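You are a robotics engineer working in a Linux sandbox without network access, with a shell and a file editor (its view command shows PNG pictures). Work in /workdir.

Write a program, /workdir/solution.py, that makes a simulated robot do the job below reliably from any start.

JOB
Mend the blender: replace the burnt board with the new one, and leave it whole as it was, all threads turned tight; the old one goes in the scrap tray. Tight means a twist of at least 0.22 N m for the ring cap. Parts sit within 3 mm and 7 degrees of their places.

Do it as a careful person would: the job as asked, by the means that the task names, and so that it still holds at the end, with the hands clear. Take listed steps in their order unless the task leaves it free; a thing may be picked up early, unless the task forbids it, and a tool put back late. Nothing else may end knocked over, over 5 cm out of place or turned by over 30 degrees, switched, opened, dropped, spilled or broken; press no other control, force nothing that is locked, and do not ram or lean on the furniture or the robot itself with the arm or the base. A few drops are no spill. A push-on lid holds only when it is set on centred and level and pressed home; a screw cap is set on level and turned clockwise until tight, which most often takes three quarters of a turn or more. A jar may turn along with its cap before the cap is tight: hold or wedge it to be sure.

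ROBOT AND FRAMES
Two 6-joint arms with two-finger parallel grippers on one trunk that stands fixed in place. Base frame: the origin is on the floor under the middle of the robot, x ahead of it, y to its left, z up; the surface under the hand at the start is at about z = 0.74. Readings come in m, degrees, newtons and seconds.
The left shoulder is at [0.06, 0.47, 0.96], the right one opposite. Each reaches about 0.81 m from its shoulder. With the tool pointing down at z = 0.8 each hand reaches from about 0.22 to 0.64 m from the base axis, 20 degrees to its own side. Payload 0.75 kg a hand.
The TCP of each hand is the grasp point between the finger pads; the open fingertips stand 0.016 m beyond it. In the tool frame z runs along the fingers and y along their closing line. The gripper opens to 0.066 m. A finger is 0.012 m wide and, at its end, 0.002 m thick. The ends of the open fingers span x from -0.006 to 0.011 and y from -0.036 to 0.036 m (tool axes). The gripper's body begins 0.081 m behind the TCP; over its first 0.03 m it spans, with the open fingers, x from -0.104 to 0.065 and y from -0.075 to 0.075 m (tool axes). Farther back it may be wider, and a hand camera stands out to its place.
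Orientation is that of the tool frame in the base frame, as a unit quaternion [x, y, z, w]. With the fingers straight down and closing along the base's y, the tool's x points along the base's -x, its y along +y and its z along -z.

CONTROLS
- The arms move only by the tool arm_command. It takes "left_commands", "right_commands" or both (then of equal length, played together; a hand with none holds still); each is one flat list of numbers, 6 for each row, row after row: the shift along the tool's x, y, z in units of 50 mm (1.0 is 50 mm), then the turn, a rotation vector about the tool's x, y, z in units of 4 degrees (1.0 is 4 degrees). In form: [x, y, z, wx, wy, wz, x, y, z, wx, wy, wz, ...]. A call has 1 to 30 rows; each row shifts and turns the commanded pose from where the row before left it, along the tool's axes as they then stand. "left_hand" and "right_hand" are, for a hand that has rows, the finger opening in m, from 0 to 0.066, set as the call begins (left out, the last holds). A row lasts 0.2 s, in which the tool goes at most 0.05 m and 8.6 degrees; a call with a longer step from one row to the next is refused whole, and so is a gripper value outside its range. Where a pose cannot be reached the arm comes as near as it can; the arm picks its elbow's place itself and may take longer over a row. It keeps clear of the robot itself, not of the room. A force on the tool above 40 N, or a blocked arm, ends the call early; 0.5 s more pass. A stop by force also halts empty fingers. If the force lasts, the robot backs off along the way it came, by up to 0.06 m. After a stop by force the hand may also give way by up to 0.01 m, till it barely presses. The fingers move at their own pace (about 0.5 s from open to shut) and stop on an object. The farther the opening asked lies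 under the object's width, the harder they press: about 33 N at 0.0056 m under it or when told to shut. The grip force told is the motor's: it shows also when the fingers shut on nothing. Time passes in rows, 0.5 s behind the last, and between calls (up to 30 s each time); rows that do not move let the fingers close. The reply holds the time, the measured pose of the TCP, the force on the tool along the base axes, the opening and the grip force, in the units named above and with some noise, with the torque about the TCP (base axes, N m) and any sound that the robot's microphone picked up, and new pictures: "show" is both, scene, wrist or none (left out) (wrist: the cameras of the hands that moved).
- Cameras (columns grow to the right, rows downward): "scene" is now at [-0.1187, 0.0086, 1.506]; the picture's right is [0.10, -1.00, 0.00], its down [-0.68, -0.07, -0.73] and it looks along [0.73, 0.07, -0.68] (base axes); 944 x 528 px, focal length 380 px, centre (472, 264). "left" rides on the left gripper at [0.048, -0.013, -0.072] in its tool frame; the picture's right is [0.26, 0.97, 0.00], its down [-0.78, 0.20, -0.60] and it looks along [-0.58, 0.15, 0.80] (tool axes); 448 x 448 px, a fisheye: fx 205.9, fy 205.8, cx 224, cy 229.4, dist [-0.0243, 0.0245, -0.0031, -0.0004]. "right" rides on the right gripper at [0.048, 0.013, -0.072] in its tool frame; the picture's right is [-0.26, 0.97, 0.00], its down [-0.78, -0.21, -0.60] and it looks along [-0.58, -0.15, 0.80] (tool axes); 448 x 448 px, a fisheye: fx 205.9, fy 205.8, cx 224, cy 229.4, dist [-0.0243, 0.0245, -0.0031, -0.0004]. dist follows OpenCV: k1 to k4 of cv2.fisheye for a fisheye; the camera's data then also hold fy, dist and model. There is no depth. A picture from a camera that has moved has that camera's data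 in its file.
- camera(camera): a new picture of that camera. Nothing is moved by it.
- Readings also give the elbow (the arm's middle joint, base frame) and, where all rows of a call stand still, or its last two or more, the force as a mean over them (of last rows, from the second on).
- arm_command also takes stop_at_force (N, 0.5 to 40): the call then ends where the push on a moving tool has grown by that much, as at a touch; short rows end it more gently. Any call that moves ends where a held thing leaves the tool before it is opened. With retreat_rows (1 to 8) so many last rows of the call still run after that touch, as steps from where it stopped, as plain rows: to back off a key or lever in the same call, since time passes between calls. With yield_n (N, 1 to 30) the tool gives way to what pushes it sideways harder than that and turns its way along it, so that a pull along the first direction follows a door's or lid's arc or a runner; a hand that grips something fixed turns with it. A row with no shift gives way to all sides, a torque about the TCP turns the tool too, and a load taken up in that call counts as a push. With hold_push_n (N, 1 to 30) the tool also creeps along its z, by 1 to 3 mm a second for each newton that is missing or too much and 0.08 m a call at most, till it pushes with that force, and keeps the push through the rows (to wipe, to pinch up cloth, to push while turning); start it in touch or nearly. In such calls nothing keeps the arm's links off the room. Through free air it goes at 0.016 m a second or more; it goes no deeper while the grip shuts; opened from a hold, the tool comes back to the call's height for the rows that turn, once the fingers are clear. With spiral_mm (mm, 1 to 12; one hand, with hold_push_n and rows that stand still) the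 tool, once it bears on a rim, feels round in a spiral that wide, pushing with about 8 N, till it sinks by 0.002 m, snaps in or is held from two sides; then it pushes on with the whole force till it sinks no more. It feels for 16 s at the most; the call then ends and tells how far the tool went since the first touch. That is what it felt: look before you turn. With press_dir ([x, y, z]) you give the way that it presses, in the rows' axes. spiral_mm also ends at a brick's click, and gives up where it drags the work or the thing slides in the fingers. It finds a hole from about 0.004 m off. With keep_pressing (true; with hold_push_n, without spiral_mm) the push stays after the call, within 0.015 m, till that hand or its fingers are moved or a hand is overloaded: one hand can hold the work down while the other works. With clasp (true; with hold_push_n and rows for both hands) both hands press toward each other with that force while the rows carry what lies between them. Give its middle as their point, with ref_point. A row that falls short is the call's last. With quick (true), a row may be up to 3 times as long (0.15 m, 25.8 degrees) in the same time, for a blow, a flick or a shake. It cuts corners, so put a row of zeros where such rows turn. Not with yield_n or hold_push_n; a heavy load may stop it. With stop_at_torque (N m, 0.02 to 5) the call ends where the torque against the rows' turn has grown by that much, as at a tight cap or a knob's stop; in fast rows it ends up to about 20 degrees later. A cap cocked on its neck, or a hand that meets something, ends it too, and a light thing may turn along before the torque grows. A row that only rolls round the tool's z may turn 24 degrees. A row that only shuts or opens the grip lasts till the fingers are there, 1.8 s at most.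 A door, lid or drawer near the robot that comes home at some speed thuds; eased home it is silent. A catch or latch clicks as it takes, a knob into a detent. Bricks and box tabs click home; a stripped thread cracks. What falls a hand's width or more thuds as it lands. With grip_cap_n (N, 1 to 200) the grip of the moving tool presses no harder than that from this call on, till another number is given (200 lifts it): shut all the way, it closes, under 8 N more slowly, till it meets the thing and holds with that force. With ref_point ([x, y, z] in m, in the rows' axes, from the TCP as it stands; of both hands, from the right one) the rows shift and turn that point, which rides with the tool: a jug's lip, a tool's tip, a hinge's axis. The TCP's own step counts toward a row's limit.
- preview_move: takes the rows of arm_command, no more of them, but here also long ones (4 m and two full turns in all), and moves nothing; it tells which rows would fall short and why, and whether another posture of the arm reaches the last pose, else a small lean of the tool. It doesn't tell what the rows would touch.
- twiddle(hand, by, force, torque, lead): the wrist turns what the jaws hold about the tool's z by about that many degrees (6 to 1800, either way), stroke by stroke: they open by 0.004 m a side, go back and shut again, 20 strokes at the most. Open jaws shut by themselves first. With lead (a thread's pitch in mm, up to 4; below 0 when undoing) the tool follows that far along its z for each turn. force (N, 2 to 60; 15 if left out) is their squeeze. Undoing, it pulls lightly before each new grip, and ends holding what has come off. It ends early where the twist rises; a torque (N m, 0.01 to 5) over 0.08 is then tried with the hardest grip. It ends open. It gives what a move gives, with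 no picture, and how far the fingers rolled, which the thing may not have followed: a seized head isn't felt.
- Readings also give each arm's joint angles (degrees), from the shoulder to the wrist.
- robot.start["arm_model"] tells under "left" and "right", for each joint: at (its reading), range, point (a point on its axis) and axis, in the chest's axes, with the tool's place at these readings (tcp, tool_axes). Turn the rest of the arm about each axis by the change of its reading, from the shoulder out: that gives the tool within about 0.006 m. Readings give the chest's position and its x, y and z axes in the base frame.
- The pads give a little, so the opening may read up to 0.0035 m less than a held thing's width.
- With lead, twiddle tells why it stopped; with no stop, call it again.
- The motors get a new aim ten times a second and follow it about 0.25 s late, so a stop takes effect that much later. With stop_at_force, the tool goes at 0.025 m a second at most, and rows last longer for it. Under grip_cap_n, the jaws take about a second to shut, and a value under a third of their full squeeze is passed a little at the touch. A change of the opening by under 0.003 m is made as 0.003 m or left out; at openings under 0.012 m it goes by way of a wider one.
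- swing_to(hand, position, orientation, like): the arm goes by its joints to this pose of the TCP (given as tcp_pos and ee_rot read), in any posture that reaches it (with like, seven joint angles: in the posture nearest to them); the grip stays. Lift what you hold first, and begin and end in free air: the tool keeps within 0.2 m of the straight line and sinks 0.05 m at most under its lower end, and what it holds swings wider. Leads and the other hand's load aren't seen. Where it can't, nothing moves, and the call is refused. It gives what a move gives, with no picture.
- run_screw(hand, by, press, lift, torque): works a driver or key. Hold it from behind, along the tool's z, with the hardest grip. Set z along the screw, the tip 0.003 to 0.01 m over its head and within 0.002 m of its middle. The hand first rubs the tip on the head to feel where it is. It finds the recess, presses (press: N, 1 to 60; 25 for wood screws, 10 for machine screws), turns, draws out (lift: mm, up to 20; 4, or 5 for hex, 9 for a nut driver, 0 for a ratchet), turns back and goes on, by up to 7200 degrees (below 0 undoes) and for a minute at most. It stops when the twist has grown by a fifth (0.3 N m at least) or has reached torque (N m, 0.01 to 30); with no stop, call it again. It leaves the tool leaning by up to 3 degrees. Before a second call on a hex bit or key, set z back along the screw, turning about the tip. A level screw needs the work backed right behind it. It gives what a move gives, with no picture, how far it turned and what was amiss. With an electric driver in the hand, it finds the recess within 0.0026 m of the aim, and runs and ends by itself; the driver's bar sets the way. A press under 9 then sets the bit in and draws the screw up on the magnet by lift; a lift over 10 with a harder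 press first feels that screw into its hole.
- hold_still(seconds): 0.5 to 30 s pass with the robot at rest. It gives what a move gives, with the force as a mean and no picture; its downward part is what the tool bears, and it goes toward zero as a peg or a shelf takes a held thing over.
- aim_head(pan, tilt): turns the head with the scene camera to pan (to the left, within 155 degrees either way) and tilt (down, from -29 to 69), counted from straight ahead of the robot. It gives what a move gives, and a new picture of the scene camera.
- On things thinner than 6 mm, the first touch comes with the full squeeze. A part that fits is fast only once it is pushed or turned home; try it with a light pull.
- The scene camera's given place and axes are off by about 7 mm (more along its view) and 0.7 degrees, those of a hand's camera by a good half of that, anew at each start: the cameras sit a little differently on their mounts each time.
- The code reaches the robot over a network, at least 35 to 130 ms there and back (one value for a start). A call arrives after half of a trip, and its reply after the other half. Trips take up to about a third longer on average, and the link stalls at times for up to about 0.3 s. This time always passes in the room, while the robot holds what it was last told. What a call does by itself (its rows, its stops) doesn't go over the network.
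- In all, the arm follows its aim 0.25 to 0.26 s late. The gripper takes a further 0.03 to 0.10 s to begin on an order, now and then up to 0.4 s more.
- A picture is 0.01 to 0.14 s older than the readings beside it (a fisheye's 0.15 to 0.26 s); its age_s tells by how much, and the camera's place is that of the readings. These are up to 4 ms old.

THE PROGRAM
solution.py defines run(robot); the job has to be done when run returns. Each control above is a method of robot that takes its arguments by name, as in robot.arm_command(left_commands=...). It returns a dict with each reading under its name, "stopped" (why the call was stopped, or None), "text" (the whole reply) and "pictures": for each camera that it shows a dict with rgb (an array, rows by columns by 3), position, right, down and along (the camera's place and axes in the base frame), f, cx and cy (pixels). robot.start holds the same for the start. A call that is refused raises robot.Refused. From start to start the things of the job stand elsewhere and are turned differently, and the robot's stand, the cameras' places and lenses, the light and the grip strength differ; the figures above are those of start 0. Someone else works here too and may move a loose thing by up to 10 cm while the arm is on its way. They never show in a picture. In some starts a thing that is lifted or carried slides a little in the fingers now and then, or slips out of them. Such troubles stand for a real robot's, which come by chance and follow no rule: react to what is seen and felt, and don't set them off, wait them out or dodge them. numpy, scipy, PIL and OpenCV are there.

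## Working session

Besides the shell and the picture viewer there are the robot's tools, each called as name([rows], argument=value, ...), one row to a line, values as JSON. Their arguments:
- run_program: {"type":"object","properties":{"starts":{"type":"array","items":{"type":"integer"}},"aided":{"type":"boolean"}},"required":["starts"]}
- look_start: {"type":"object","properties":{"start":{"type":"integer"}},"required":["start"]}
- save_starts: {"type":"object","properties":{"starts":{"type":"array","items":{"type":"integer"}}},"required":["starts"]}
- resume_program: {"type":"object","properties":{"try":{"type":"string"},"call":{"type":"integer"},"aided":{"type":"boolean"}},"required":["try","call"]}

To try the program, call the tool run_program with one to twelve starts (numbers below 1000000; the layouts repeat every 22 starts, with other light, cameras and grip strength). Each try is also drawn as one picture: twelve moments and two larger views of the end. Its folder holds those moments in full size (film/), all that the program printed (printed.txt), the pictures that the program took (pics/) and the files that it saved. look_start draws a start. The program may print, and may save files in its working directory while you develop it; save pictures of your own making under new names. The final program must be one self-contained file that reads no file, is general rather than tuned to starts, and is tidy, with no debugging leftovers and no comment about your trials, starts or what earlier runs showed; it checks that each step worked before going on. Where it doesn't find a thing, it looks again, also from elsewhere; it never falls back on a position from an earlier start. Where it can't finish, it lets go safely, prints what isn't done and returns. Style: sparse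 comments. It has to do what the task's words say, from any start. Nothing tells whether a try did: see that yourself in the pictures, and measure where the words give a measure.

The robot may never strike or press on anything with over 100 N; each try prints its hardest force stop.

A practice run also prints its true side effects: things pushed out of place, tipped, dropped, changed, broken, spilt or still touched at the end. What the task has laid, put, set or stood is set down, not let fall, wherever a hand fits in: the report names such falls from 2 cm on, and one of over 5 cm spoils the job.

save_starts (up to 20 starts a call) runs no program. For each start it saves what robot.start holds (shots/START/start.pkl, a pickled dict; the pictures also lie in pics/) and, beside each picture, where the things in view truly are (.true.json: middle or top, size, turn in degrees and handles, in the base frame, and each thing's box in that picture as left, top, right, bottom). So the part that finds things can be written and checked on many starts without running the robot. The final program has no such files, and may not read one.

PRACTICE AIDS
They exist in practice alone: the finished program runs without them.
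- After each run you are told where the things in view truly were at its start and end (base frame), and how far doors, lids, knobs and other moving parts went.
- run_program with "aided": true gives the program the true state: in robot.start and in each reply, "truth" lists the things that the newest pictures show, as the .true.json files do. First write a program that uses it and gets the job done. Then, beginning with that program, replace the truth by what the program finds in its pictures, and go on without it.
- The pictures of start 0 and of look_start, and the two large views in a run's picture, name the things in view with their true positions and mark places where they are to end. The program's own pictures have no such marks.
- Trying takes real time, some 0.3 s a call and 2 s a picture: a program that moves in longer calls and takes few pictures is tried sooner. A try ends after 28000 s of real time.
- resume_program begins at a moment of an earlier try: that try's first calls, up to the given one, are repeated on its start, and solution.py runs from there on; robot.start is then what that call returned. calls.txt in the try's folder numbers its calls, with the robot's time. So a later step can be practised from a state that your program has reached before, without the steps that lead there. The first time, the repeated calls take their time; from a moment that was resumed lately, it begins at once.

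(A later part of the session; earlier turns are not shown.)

View /tmp/a.png

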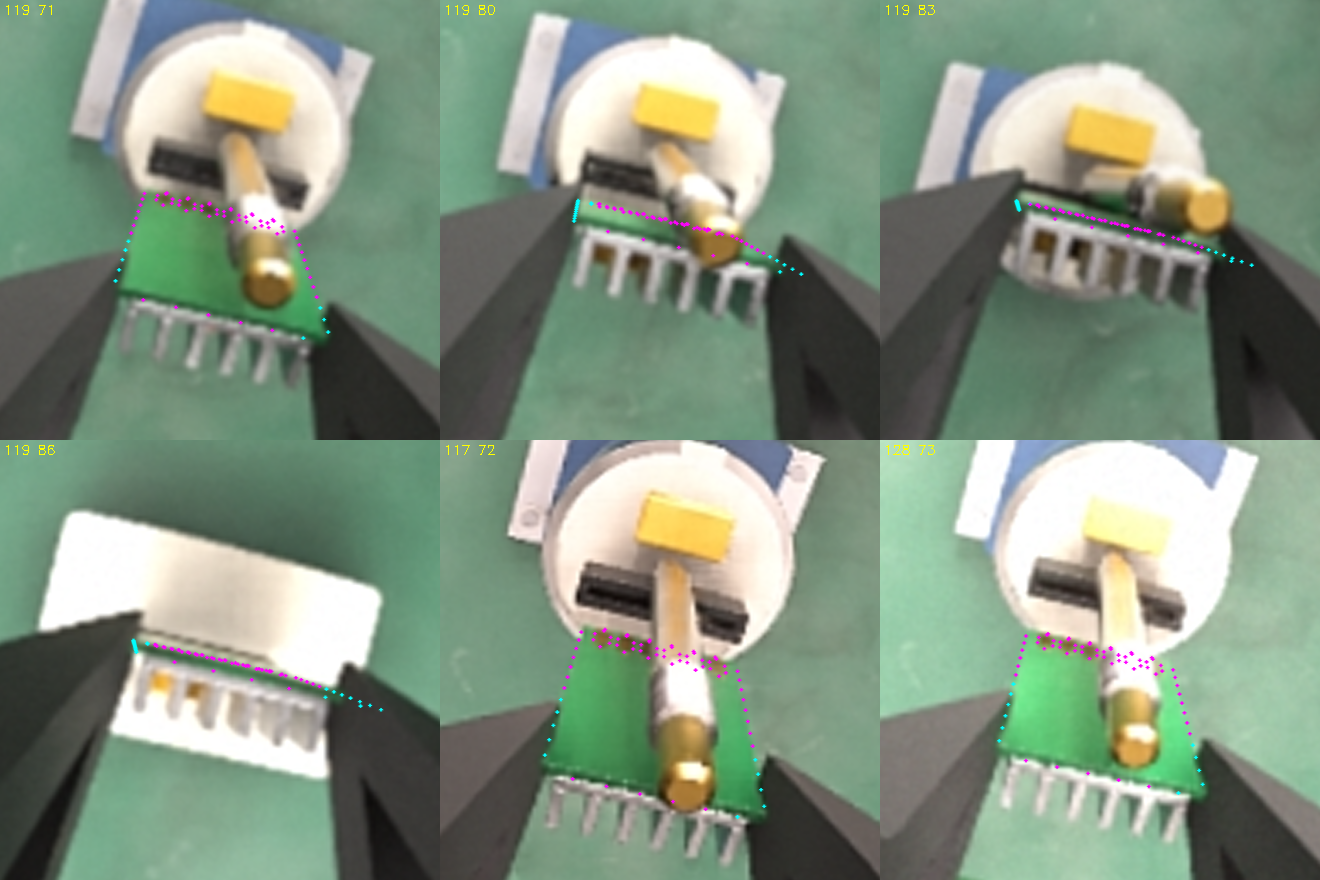

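```bash
cd /workdir && wc -l src/*.py
```

```text
   90 src/10_geom.py
  316 src/20_arm.py
  172 src/30_sight.py
  194 src/35_things.py
   87 src/40_calib.py
  257 src/50_bench.py
  593 src/60_job.py
 1709 total
```

```bash
cd /workdir && cat src/60_job.py
```

```text
PITCH, THREAD, FIRM = 0.00125, 0.004, 0.42
TIP = EX * 0.026
STROKE = LOW, HIGH = -60, 60


def shell_stayed(p, before, after):
    """Whether the wall under a lifted part is seen to have stayed behind rather than to have followed the hand."""
    facing = about(EZ, bearing(p - before.camera()[0]))
    wall = np.array([circle(0.025, -depth, LIGHT, 120)[45:76, :3] for depth in np.arange(0.013, 0.06, 0.002)]) @ facing.T + p
    stayed, followed = [abs(after.sample(shot.project(wall)) - before.sample(before.project(wall))).mean() for shot in (after, before)]
    log('pull', stayed, followed)
    return followed > 0.8 * stayed


def spindle_stayed(p, before, after):
    """Whether the brass spindle has gone from the hole of the lifted ring cap."""
    hole = before.project(p + lattice(*[np.linspace(-0.005, 0.005, 21)] * 2, [0.004]))[None]
    was, now = [np.percentile(shot.sample(hole) @ GOLD, 95) for shot in (before, after)]
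    log('pull', was, now)
    return now < 0.6 * was + 5


class Job(Bench):
    """The steps of the repair. Each can be begun anew after a mishap."""

    def __init__(self, robot):
        super().__init__(robot)
        self.burnt.seated, self.holding, self.seats = True, False, {}
        self.facing = self.wound = 0

    def can_take(self, arm, thing, p, R, grasp):
        pose = hand(p, R, grasp)
        return self.fits(arm, [pose, raised(pose, 0.045)], min(thing.span(grasp) + 0.018, OPEN), self.obstacles(thing))

    def grasps(self, arm, thing, p, R, **ways):
        return (grasp for grasp in thing.grasps(R, **ways) if self.can_take(arm, thing, p, R, grasp))

    def laying(self, arm, thing, grasp, taker, useful):
        """A place and turn in which a hand can lay a thing down so that it is of use to the hand that takes it next."""
        near = self.nest.p + ([-0.1, 0.3, 0] if arm is taker is self.left else [-0.12, -0.1, 0])
        for spot in self.spots(near, 0.06, thing)[:60]:
            yaws = np.arange(0, 360, 20)
            for yaw in yaws[abs(wrap(yaws - self.left.outward(spot) + 90)).argsort()]:
                p, R = thing.lying(spot, yaw, grasp)
                if self.can_take(arm, thing, p, R, grasp) and useful(p, R):
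                    return p, R
        return None

    def in_block(self, yaw):
        """The pose of a board that stands in the block with its bare back toward the yaw, counted from the block's."""
        return self.block.p + EZ * 0.015, self.block.R @ about(EZ, yaw) @ UPRIGHT

    def in_slot(self):
        return self.body.p + self.body.R @ [-0.006, 0, 0.026], self.body.R @ UPRIGHT

    def entering(self):
        """The pose of the held board in the slot, a little aslant if the arm falls short of the upright one."""
        p, R = self.in_slot()
        for axes in [R @ about(EY, -tilt) for tilt in range(8)]:
            pose = p + (R - axes) @ TIP, axes
            if self.left.reaches(raised(hand(*pose, self.board.grasp), 0.025)):
                return pose
        raise Trouble("the slot is out of reach")

    def standing_plan(self, p, R):
        """A slanting grasp on the lying new board with which it can be stood in the block, and the way it then faces."""
        for grasp in self.grasps(self.left, self.board, p, R, leans=(39, 34, 29), rolls=[180], yaws=[0]):
            for yaw in (180, 0):
                poses = [raised(hand(*self.in_block(yaw), grasp), height) for height in (0, 0.03)]
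                if self.fits(self.left, poses, 0.046, self.obstacles(self.board)):
                    return grasp, yaw
        return None

    def scrapping_plan(self, p, R):
        """A grasp on the lying burnt board with which the right hand can lay it in the tray, and its pose there."""
        right, burnt, tray = self.right, self.burnt, self.tray
        for grasp in self.grasps(right, burnt, p, R, yaws=(0, 180)):
            for yaw in np.arange(0, 360, 15):
                place = raised(burnt.lying(tray.p, right.outward(tray.p) + yaw, grasp), 0.004)
                if self.can_take(right, burnt, *place, grasp):
                    return grasp, place
        return None

    def top_grasp(self, p, R):
        """The easiest grasp from above on the standing board with which it goes into the blender."""
        options = []
        for roll, lean in product((180, 0), range(-15, 25, 3)):
            grasp = np.array([-0.019, 0, -0.001]), UPRIGHT.T @ leaning(0, lean, roll)
            poses = [raised(hand(*place, grasp), height) for place in ((p, R), self.in_slot()) for height in (0, 0.025)]
            if self.left.reaches(*poses[:2]) and self.left.reaches(*poses[2:]):
                options.append((abs(lean) / 2 - roll - self.left.ease(*poses), grasp))
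        return min(options, key=lambda option: option[0])[1] if options else None

    def round_grasp(self, p, depth, height, turns=()):
        """A grasp with which the left arm can lift and turn a round part: upright, but leaning to keep the elbow bent."""
        left, other, options = self.left, self.right.bulk(), []
        for lean, swing in product(range(0, 44, 4), (0, -25, -50) if self.holding else [0]):
            grasp = -EZ * depth, leaning(swing, lean)
            poses = [hand(p + EZ * h, self.radial(p, a), grasp) for h, a in [(0, 0), (height, 0), *product([THREAD], turns)]]
            if self.fits(left, poses, 0.056, other, 0.002):
                options.append((lean - swing / 10 - left.ease(*poses), grasp))
        if not options:
            raise Trouble("the blender is out of the left arm's reach")
        return min(options, key=lambda option: option[0])[1]

    def radial(self, p, turned=0):
        return about(EZ, self.left.outward(p) + turned)

    def seat(self, thing, place, tip, rim, aim=None, lenience=0.0):
        """Lowers a thing past the rim of its seat, which it meets that far above it; where it bears on that, tries beside."""
        arm = thing.arm
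        for k in range(12):
            p, R = place()
            pose = hand(p + heading(137.5 * k) * 0.0006 * k**0.5, R, thing.grasp)
            arm.settle(*raised(pose, rim + 0.006), 0.0015, thing.in_tool(tip))
            height = arm.lower(*pose, -0.008, thing.in_tool(tip), guided=rim)
            if height < min(0.004, 0.6 * rim) + k * lenience:
                return
            if aim and abs(height - rim) < 0.004:
                aim.p = aim.p + EZ * (height - rim) / 2
            arm.line(*raised(pose, rim + 0.012), 0.004)
            shot = self.check_hold(thing)
            if aim:
                self.glance(shot, aim)
        raise Trouble(f"the {thing.name} does not go into its place")

    def lay(self, thing, useful=lambda p, R: True):
        """Puts a held thing down near the hand that holds it."""
        place = self.laying(thing.arm, thing, thing.grasp, thing.arm, useful)
        if place:
            self.put(thing, *place)
        elif thing is self.board:
            self.stand()
        else:
            raise Trouble(f"there is no room for the {thing.name}")

    def move_over(self, thing, taker, plan):
        """Lays a thing, with whichever hand gets at it, where there is a plan for it."""
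        for arm in self.arms:
            if next(self.grasps(arm, thing, thing.p, thing.R), None):
                if arm is not thing.seen_by:
                    self.find(thing, arm)
                for grasp in self.grasps(arm, thing, thing.p, thing.R):
                    place = self.laying(arm, thing, grasp, taker, plan)
                    if place:
                        self.take(arm, thing, grasp)
                        self.lift(thing, EZ * 0.03)
                        self.put(thing, *place)
                        return self.find(thing, taker)
        raise Trouble(f"neither hand can get at the {thing.name}")

    def take_up(self, thing, arm, plan):
        """Picks a thing that has just been found up by a plan, moving it first if there is none; returns the rest of the plan."""
        if not plan(thing.p, thing.R):
            self.move_over(thing, arm, plan)
        if arm is not thing.seen_by:
            self.find(thing, arm)
        if not plan(thing.p, thing.R):
            raise Trouble(f"the {thing.name} does not lie well")
        grasp, rest = plan(thing.p, thing.R)
        self.take(arm, thing, grasp)
        self.lift(thing, EZ * 0.04)
        return rest

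    def fetch(self, part, grasp):
        """Picks a round part up from the table; one that has fallen over is first set up, by quarter turns."""
        left = self.left

        def plan(p, R):
            if not attitude(R[:, 2]):
                return self.can_take(left, part, p, R, grasp) and (grasp, True)
            tipping = self.grasps(left, part, p, R, leans=[54 if attitude(R[:, 2]) == 90 else 48], rolls=[180])
            return next(zip(tipping, [False]), None)

        for _ in range(5):
            if self.take_up(part, left, plan):
                return
            self.lay(part, plan)
            self.find(part)
        raise Trouble(f"the {part.name} cannot be set upright")

    def stand(self):
        """Stands the held new board in the block."""
        board, left = self.board, self.left
        self.travel(left, raised(hand(*self.in_block(self.facing), board.grasp), 0.04))
        for height in (0.035, 0.024):
            left.settle(*raised(hand(*self.in_block(self.facing), board.grasp), height), 0.003)
            self.glance(self.check_hold(board), self.block)
        self.seat(board, lambda: self.in_block(self.facing), TIP, 0.011, self.block)
        self.let_go(board, *self.in_block(self.facing))

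    def stand_board(self):
        """Stands the new board in the block, contacts down, so that it can be taken from above."""
        self.find(self.block, self.left)
        self.find(self.board)
        self.facing = self.take_up(self.board, self.left, self.standing_plan)
        self.stand()

    def holding_pose(self, foot):
        """Where the right hand grips the blender from the side, as deep, low and level as it reaches."""
        right, azimuth = self.right, self.right.outward(foot)
        for short, height, lean in product((-0.005, -0.001, 0.003, 0.005), (0.075, 0.09, 0.108), (90, 86, 82)):
            R = leaning(azimuth, lean)
            p = foot + EZ * height - R @ PAD - heading(azimuth) * short
            q = right.solve(p, R)
            if q is not None and q[1] < LIMITS[1, 1] - 0.01 and q[4] < -0.18:
                return p, R
        return None

    def hold_body(self):
        """The right hand holds the body down in its nest, if it reaches that far."""
        right, foot, azimuth = self.right, self.nest.p, self.right.outward(self.nest.p)
        back, outline = -heading(azimuth), np.vstack([NEST, placed(SEAM, 0, self.nest.R.T @ about(EZ, azimuth))])
        pose = self.holding_pose(foot + back * 0.012)
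        if not pose:
            return
        self.travel(right, (pose[0] + back * 0.058, pose[1]))
        right.grip(OPEN)
        right.settle(pose[0] + back * 0.043, pose[1], 0.002)
        starts = product(foot + np.vstack([np.eye(3), -np.eye(3)]) * 0.006, [self.nest.R])
        support, seen, _ = best_fit(outline, [right.look()], starts, [0.006, 0.006, 0.004, 0.3, 0.3, 2], reaches=(10, 6, 3, 2, 2))
        pose = self.holding_pose(seen if support > 0.35 else foot) or pose
        right.settle(pose[0] + back * 0.025, pose[1], 0.0015)
        right.line(*pose, 0.005)
        right.relax()
        self.holding = 0.052 < right.grip(0) < 0.06
        right.relax()
        if not self.holding:
            self.release_body()

    def release_body(self):
        self.right.grip(OPEN)
        self.holding = False
        self.right.withdraw()
        self.retire(self.right)

    def sight(self, part):
        """Finds a round part and tells whether it is on the blender; the first time, notes how it sits there."""
        self.find(part)
        part.seated = part.p[2] > BODY_TOP
        if not attitude(part.R[:, 2]):
            part.R = level(part.R) if part is self.shell and part in self.seats else self.radial(part.p)
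        self.seats.setdefault(part, (part.p, part.R))
        return part.seated

    def place_on(self, part, below):
        """The pose that a part had on the blender, over the axis of the one below it."""
        p, R = self.seats[part]
        return at_height(below.p, p[2]), R

    def sits(self, part, below, margin):
        """Whether a part is seen squarely on the one below it, and no higher than it was."""
        seated, off = self.sight(part), part.p - self.place_on(part, below)[0]
        log('sits', part.name, mm(off))
        return seated and off[2] < margin and norm(off[:2]) < 0.0035

    def pull_off(self, part, stayed, aside=0.0):
        """Lifts a part a little and, if the blender stays behind, right off; tells whether it came."""
        left = self.left
        before, (p, R), left.heard = left.look(), left.pose(), ""
        for shift in (aside, aside + EZ * 0.015, EZ * 0.015):
            short = -left.line(p + shift, R, 0.002)[2]
        if "pop" not in left.heard and (short > 0.006 or not stayed(part.p, before, left.look())):
            left.line(p, R, 0.003)
            return False
        self.lift(part, EZ * 0.021)
        return True

    def park(self, part):
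        for spot in self.spots(self.nest.p + [0.01, 0.4, 0], 0.075):
            p = at_height(spot, part.rest)
            pose = hand(p, self.radial(p), part.grasp)
            if self.fits(self.left, [pose, raised(pose, 0.06)], OPEN, self.surroundings(self.left), 0.01):
                return self.put(part, p, self.radial(p))
        raise Trouble(f"there is no room for the {part.name}")

    def remove_knob(self):
        """Pulls the knob off; a body that is not held is wedged in its nest by a push to the side."""
        knob = self.knob
        if self.sight(knob):
            self.retire(self.left)
            self.hold_body()
            self.take(self.left, knob, self.round_grasp(knob.p, knob.depth, 0.04))
            if not self.pull_off(knob, shell_stayed, knob.R[:, 1] * (0 if self.holding else 0.017)):
                raise Trouble("the knob does not come off")
            self.park(knob)
            self.release_body()

    def wind(self, grasp, start, end):
        """Turns the hand about the ring cap's axis."""
        angles = np.linspace(start, end, int(abs(end - start) / 6) + 2)[1:]
        self.left.track(self.left.plan([hand(self.ring.p, self.radial(self.ring.p, a), grasp) for a in angles]))

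    def regrip(self, grasp, start, end):
        left, ring = self.left, self.ring
        left.relax()
        left.grip(OPEN)
        self.wind(grasp, start, end)
        left.resync()
        left.settle(*hand(ring.p, self.radial(ring.p, end), grasp), 0.0015)
        left.relax()
        left.grip(0)
        if not ring.gripped():
            raise Trouble("the fingers have lost the ring cap")

    def ring_grasp(self):
        return self.round_grasp(self.seats[self.ring][0], self.ring.depth, 0.04, STROKE)

    def remove_ring(self):
        ring = self.ring
        if not self.sight(ring):
            return
        grasp, at = self.ring_grasp(), 0
        self.take(self.left, ring, grasp)
        risen, top = ring.p[2] - self.seats[ring][0][2], self.seats[ring][0][2] + THREAD
        undone = 360 * max(risen - 0.001, 0) / PITCH
        while undone < 2500:
            self.wind(grasp, at, HIGH)
            ring.p, undone = at_height(ring.p, min(ring.p[2] + PITCH * (HIGH - at) / 360, top)), undone + HIGH - at
            at = 0 if undone > 1250 and at else LOW
            self.regrip(grasp, HIGH, at)
            if at == 0:
                ring.attach(self.left)
                if self.pull_off(ring, spindle_stayed):
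                    return self.park(ring)
                self.regrip(grasp, 0, 0)
        raise Trouble("the ring cap does not come off")

    def take_shell(self):
        shell = self.shell
        grasp = self.round_grasp(self.seats[shell][0], shell.depth, 0.115)
        if not shell.seated:
            return self.fetch(shell, grasp)
        self.take(self.left, shell, grasp)
        self.lift(shell, EZ * 0.012, 0.002)
        self.lift(shell, EZ * 0.1)

    def remove_shell(self):
        if self.sight(self.shell):
            self.take_shell()
            self.park(self.shell)

    def remove_burnt(self):
        """Draws the burnt board out of its slot and lays it down for the right hand."""
        burnt, body, left = self.burnt, self.body, self.left
        if not burnt.seated:
            return
        self.find(body, left)
        burnt.p, burnt.R = self.in_slot()
        grasp = np.array([-0.014, 0, -0.002]), UPRIGHT.T @ leaning(0, 55)
        place = self.laying(left, burnt, grasp, self.right, self.scrapping_plan)
        if not place:
            raise Trouble("there is no room to hand the burnt board over")
        self.take(left, burnt, grasp, body)
        self.lift(burnt, EZ * 0.02, 0.003)
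        self.lift(burnt, body.R @ [-0.04, 0, 0.01])
        self.put(burnt, *place)

    def scrapped(self):
        return (abs((self.burnt.p - self.tray.p) @ self.tray.R)[:2] < [0.05, 0.07]).all()

    def scrap_burnt(self):
        burnt, tray, right = self.burnt, self.tray, self.right
        self.find(tray, right)
        self.find(burnt)
        if not self.scrapped():
            self.put(burnt, *self.take_up(burnt, right, self.scrapping_plan), tray)
            self.find(burnt, right)
        if not self.scrapped():
            raise Trouble("the burnt board is not in the tray")

    def find_standing_board(self):
        self.find(self.block, self.left)
        self.facing += 180 * (self.in_block(self.facing)[1][:, 2] @ self.board.R[:, 2] < 0)
        self.board.p, self.board.R = self.in_block(self.facing)

    def draw_block(self):
        """Draws the block, by the board in it, just near enough for a grasp from above."""
        board, block, left = self.board, self.block, self.left
        toward = unit((SHOULDER["left"] - board.p) * FLAT)
        need = next(by for by in np.arange(0, 0.2, 0.004) if self.top_grasp(board.p + toward * by, board.R))
        way = toward * (need + 0.009)
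        self.take(left, board, board.grasp, block)
        left.line(left.pose()[0] + way + EZ * 0.002, left.pose()[1], 0.003)
        block.p = block.p + way
        self.let_go(board, *self.in_block(self.facing))
        self.find_standing_board()

    def fit_board(self):
        board, body, left = self.board, self.body, self.left
        if not board.seated:
            self.stand_board()
        self.find(body, left)
        self.find_standing_board()
        if not self.top_grasp(board.p, board.R):
            self.draw_block()
        grasp = self.top_grasp(board.p, board.R)
        if not grasp:
            raise Trouble("the board block is too far away")
        self.take(left, board, grasp, self.block)
        self.lift(board, EZ * 0.035, 0.004)
        self.check_hold(board)
        p, R = raised(hand(*self.entering(), board.grasp), 0.025)
        self.travel(left, (p + body.R @ [-0.045, 0, 0.008], R))
        left.line(p - body.R[:, 0] * 0.006, R, 0.008)
        self.glance(self.check_hold(board), body)
        self.seat(board, self.entering, TIP, 0.011, body)
        self.let_go(board, *self.in_slot())
        shot, foot = left.look(), lattice((0.003, 0.006, 0.009), (-0.011, -0.008, 0.008, 0.011), [0]) @ board.R.T + board.p
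        red, green, _ = np.median(shot.sample(shot.project(foot[None]))[0], axis=0)
        log('mounted', red, green)
        if green < 1.2 * red:
            board.p, board.seated = at_height(board.p, board.rest), False
            raise Trouble("the new board is not in the slot")

    def bring(self, part, p, R, height):
        self.travel(self.left, raised(hand(p, R, part.grasp), height))
        self.left.settle(*raised(hand(p, R, part.grasp), height - 0.005), 0.002)
        self.check_hold(part)

    def set_shell(self):
        shell, foot = self.shell, -EZ * self.shell.height
        p, R = self.place_on(shell, self.body)
        self.take_shell()
        self.bring(shell, p, R, 0.113)
        if self.left.lower(*hand(p, R, shell.grasp), 0.022, shell.in_tool(foot), 0.007) > 0.03:
            raise Trouble("the shell does not go over the board")
        self.check_hold(shell)
        self.seat(shell, lambda: (p, R), foot, 0.006, lenience=0.001)
        self.let_go(shell, p, R)

    def feel(self, p, start, end):
        """Turns the held shell by small steps; returns the angle at which it resists, if it does."""
        sense = np.sign(end - start)
        for angle in np.arange(start, end, 3 * sense):
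            self.left.line(*hand(p, self.radial(p, angle), self.shell.grasp))
            if -sense * self.left.twist() > 0.3:
                return angle
        return None

    def finds_key(self):
        """Turns the shell through a stroke under a light push; if the body's key stops it both ways, leaves it midway."""
        shell, left = self.shell, self.left
        if not self.sight(shell):
            raise Trouble("the shell is not on the blender")
        shell.R, p = self.radial(shell.p, HIGH / 2), self.place_on(shell, self.body)[0] - EZ * 0.002
        self.take(left, shell, self.round_grasp(p, shell.depth, 0.04, STROKE))
        one = self.feel(p, HIGH / 2, LOW)
        other = None if one is None else self.feel(p, one, one + 36)
        if other is not None:
            left.line(*hand(p, self.radial(p, one + 0.57 * (other - one)), shell.grasp))
        self.let_go(shell, p, shell.R)
        return other is not None

    def fit_shell(self):
        if not self.sits(self.shell, self.body, 0.003):
            self.set_shell()
        if not (any(self.finds_key() for _ in range(6)) and self.sits(self.shell, self.body, 0.003)):
            raise Trouble("the shell does not sit right")

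    def set_ring(self):
        ring = self.ring
        p, R = raised(self.place_on(ring, self.shell), THREAD)
        self.fetch(ring, self.ring_grasp())
        self.bring(ring, p, R, 0.038)
        self.seat(ring, lambda: (p, R), -EZ * 0.012, 0.018)
        self.let_go(ring, p, R)
        self.wound = 0
        if not self.sight(ring):
            raise Trouble("the ring cap is not on the blender")

    def screw(self, grasp, at):
        """Turns the ring cap clockwise, by small steps near the thread's end; returns the angle at which it resists or the stroke ends."""
        while True:
            step = min(20 if self.wound < 900 else 4, at - LOW)
            self.wind(grasp, at, at - step)
            at, self.wound = at - step, self.wound + step
            if at == LOW or self.left.twist() > FIRM:
                return at

    def tighten(self):
        """Screws the ring cap down until it resists in two grips running; tells whether it came to that."""
        ring, left, grasp, start, resisted = self.ring, self.left, self.ring_grasp(), 0, False
        self.take(left, ring, grasp)
        for _ in range(18):
            end = self.screw(grasp, start)
            if tight := resisted and end > start - 25:
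                # Ease the body off the nest's key.
                left.relax()
                self.wind(grasp, end + 3, end + 5)
                break
            ring.p = at_height(ring.p, max(ring.p[2] - PITCH * (start - end) / 360, self.seats[ring][0][2]))
            self.regrip(grasp, end, HIGH)
            start, resisted = HIGH, end > LOW
        self.let_go(ring, ring.p, ring.R)
        return tight

    def fit_ring(self):
        ring = self.ring
        if not self.sight(ring):
            self.set_ring()
        if not self.tighten():
            # It looks the same either way up, but its thread takes only one way.
            self.remove_ring()
            ring.p, ring.R = ring.resting(ring.p, ring.R @ OVERTURNED)
            raise Trouble("the ring cap does not get tight")
        if not self.sits(ring, self.shell, 0.0025):
            self.remove_ring()
            raise Trouble("the ring cap does not go all the way down")

    def set_knob(self):
        knob = self.knob
        p, R = self.place_on(knob, self.ring)
        self.fetch(knob, self.round_grasp(p, knob.depth, 0.04))
        self.bring(knob, p, R, 0.033)
        self.seat(knob, lambda: (p, R), -EZ * 0.013, 0.009)
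        self.let_go(knob, p, R)
        if not self.sight(knob):
            raise Trouble("the knob is not on the blender")

    def press_knob(self):
        """Presses the knob with the fingertips until it snaps home."""
        knob, left = self.knob, self.left
        p, R = self.place_on(knob, knob)
        aim, axes = pose = hand(p, R, self.round_grasp(p, -0.005, 0.04))
        self.travel(left, raised(pose, 0.03))
        left.grip(0.012)
        left.settle(*raised(pose, 0.012), 0.002)
        for _ in range(9):
            if "snap" not in left.heard and left.read("wrist_force")[2] < 30:
                left.line(aim, axes, 0.002)
                aim = aim - EZ * 0.003 - 0.6 * FLAT * left.error(*pose)
        left.withdraw()

    def fit_knob(self):
        knob, left = self.knob, self.left
        left.heard = ""
        if not self.sight(knob):
            self.set_knob()
        if "snap" not in left.heard:
            self.press_knob()
        if not self.sits(knob, self.ring, 0.0025 if "snap" in left.heard else 0.0008):
            raise Trouble("the knob does not snap home")

    def rest(self):
        self.retire(*self.arms)

    def recover(self):
        """Gets both hands empty and into free air."""
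        for arm in self.arms:
            thing = self.held(arm)
            if thing and not thing.seated and not thing.gripped():
                thing.follow()
                above = thing in self.seats and norm((thing.p - self.seats[thing][0])[:2]) < 0.02
                thing.p = self.seats[thing][0] if above else at_height(thing.p, thing.rest)
            if thing and (thing.seated or not thing.gripped()):
                thing.arm = None
            if not self.held(arm):
                arm.relax()
                arm.grip(min(arm.read("grip_width") + 0.016, OPEN))
            arm.withdraw()
        self.holding = False
        for thing in filter(None, map(self.held, self.arms)):
            self.lay(thing)

    def leave(self):
        self.recover()
        self.rest()

    def persist(self, step):
        """Tries a step several times; tells whether it was done."""
        for attempt in range(5):
            try:
                if attempt:
                    self.recover()
                step()
                return True
            except Exception as trouble:
                print(f"{step.__name__}: {trouble}")
                log(traceback.format_exc())
        return False

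    def steps(self):
        return [self.survey, self.stand_board, self.remove_knob, self.remove_ring, self.remove_shell, self.remove_burnt,
                self.scrap_burnt, self.fit_board, self.fit_shell, self.fit_ring, self.fit_knob, self.rest]


def run(robot):
    job = Job(robot)
    undone = list(dropwhile(job.persist, job.steps()))
    if undone:
        job.persist(job.leave)
        print("Not done:", ", ".join(step.__name__.replace("_", " ") for step in undone))
```

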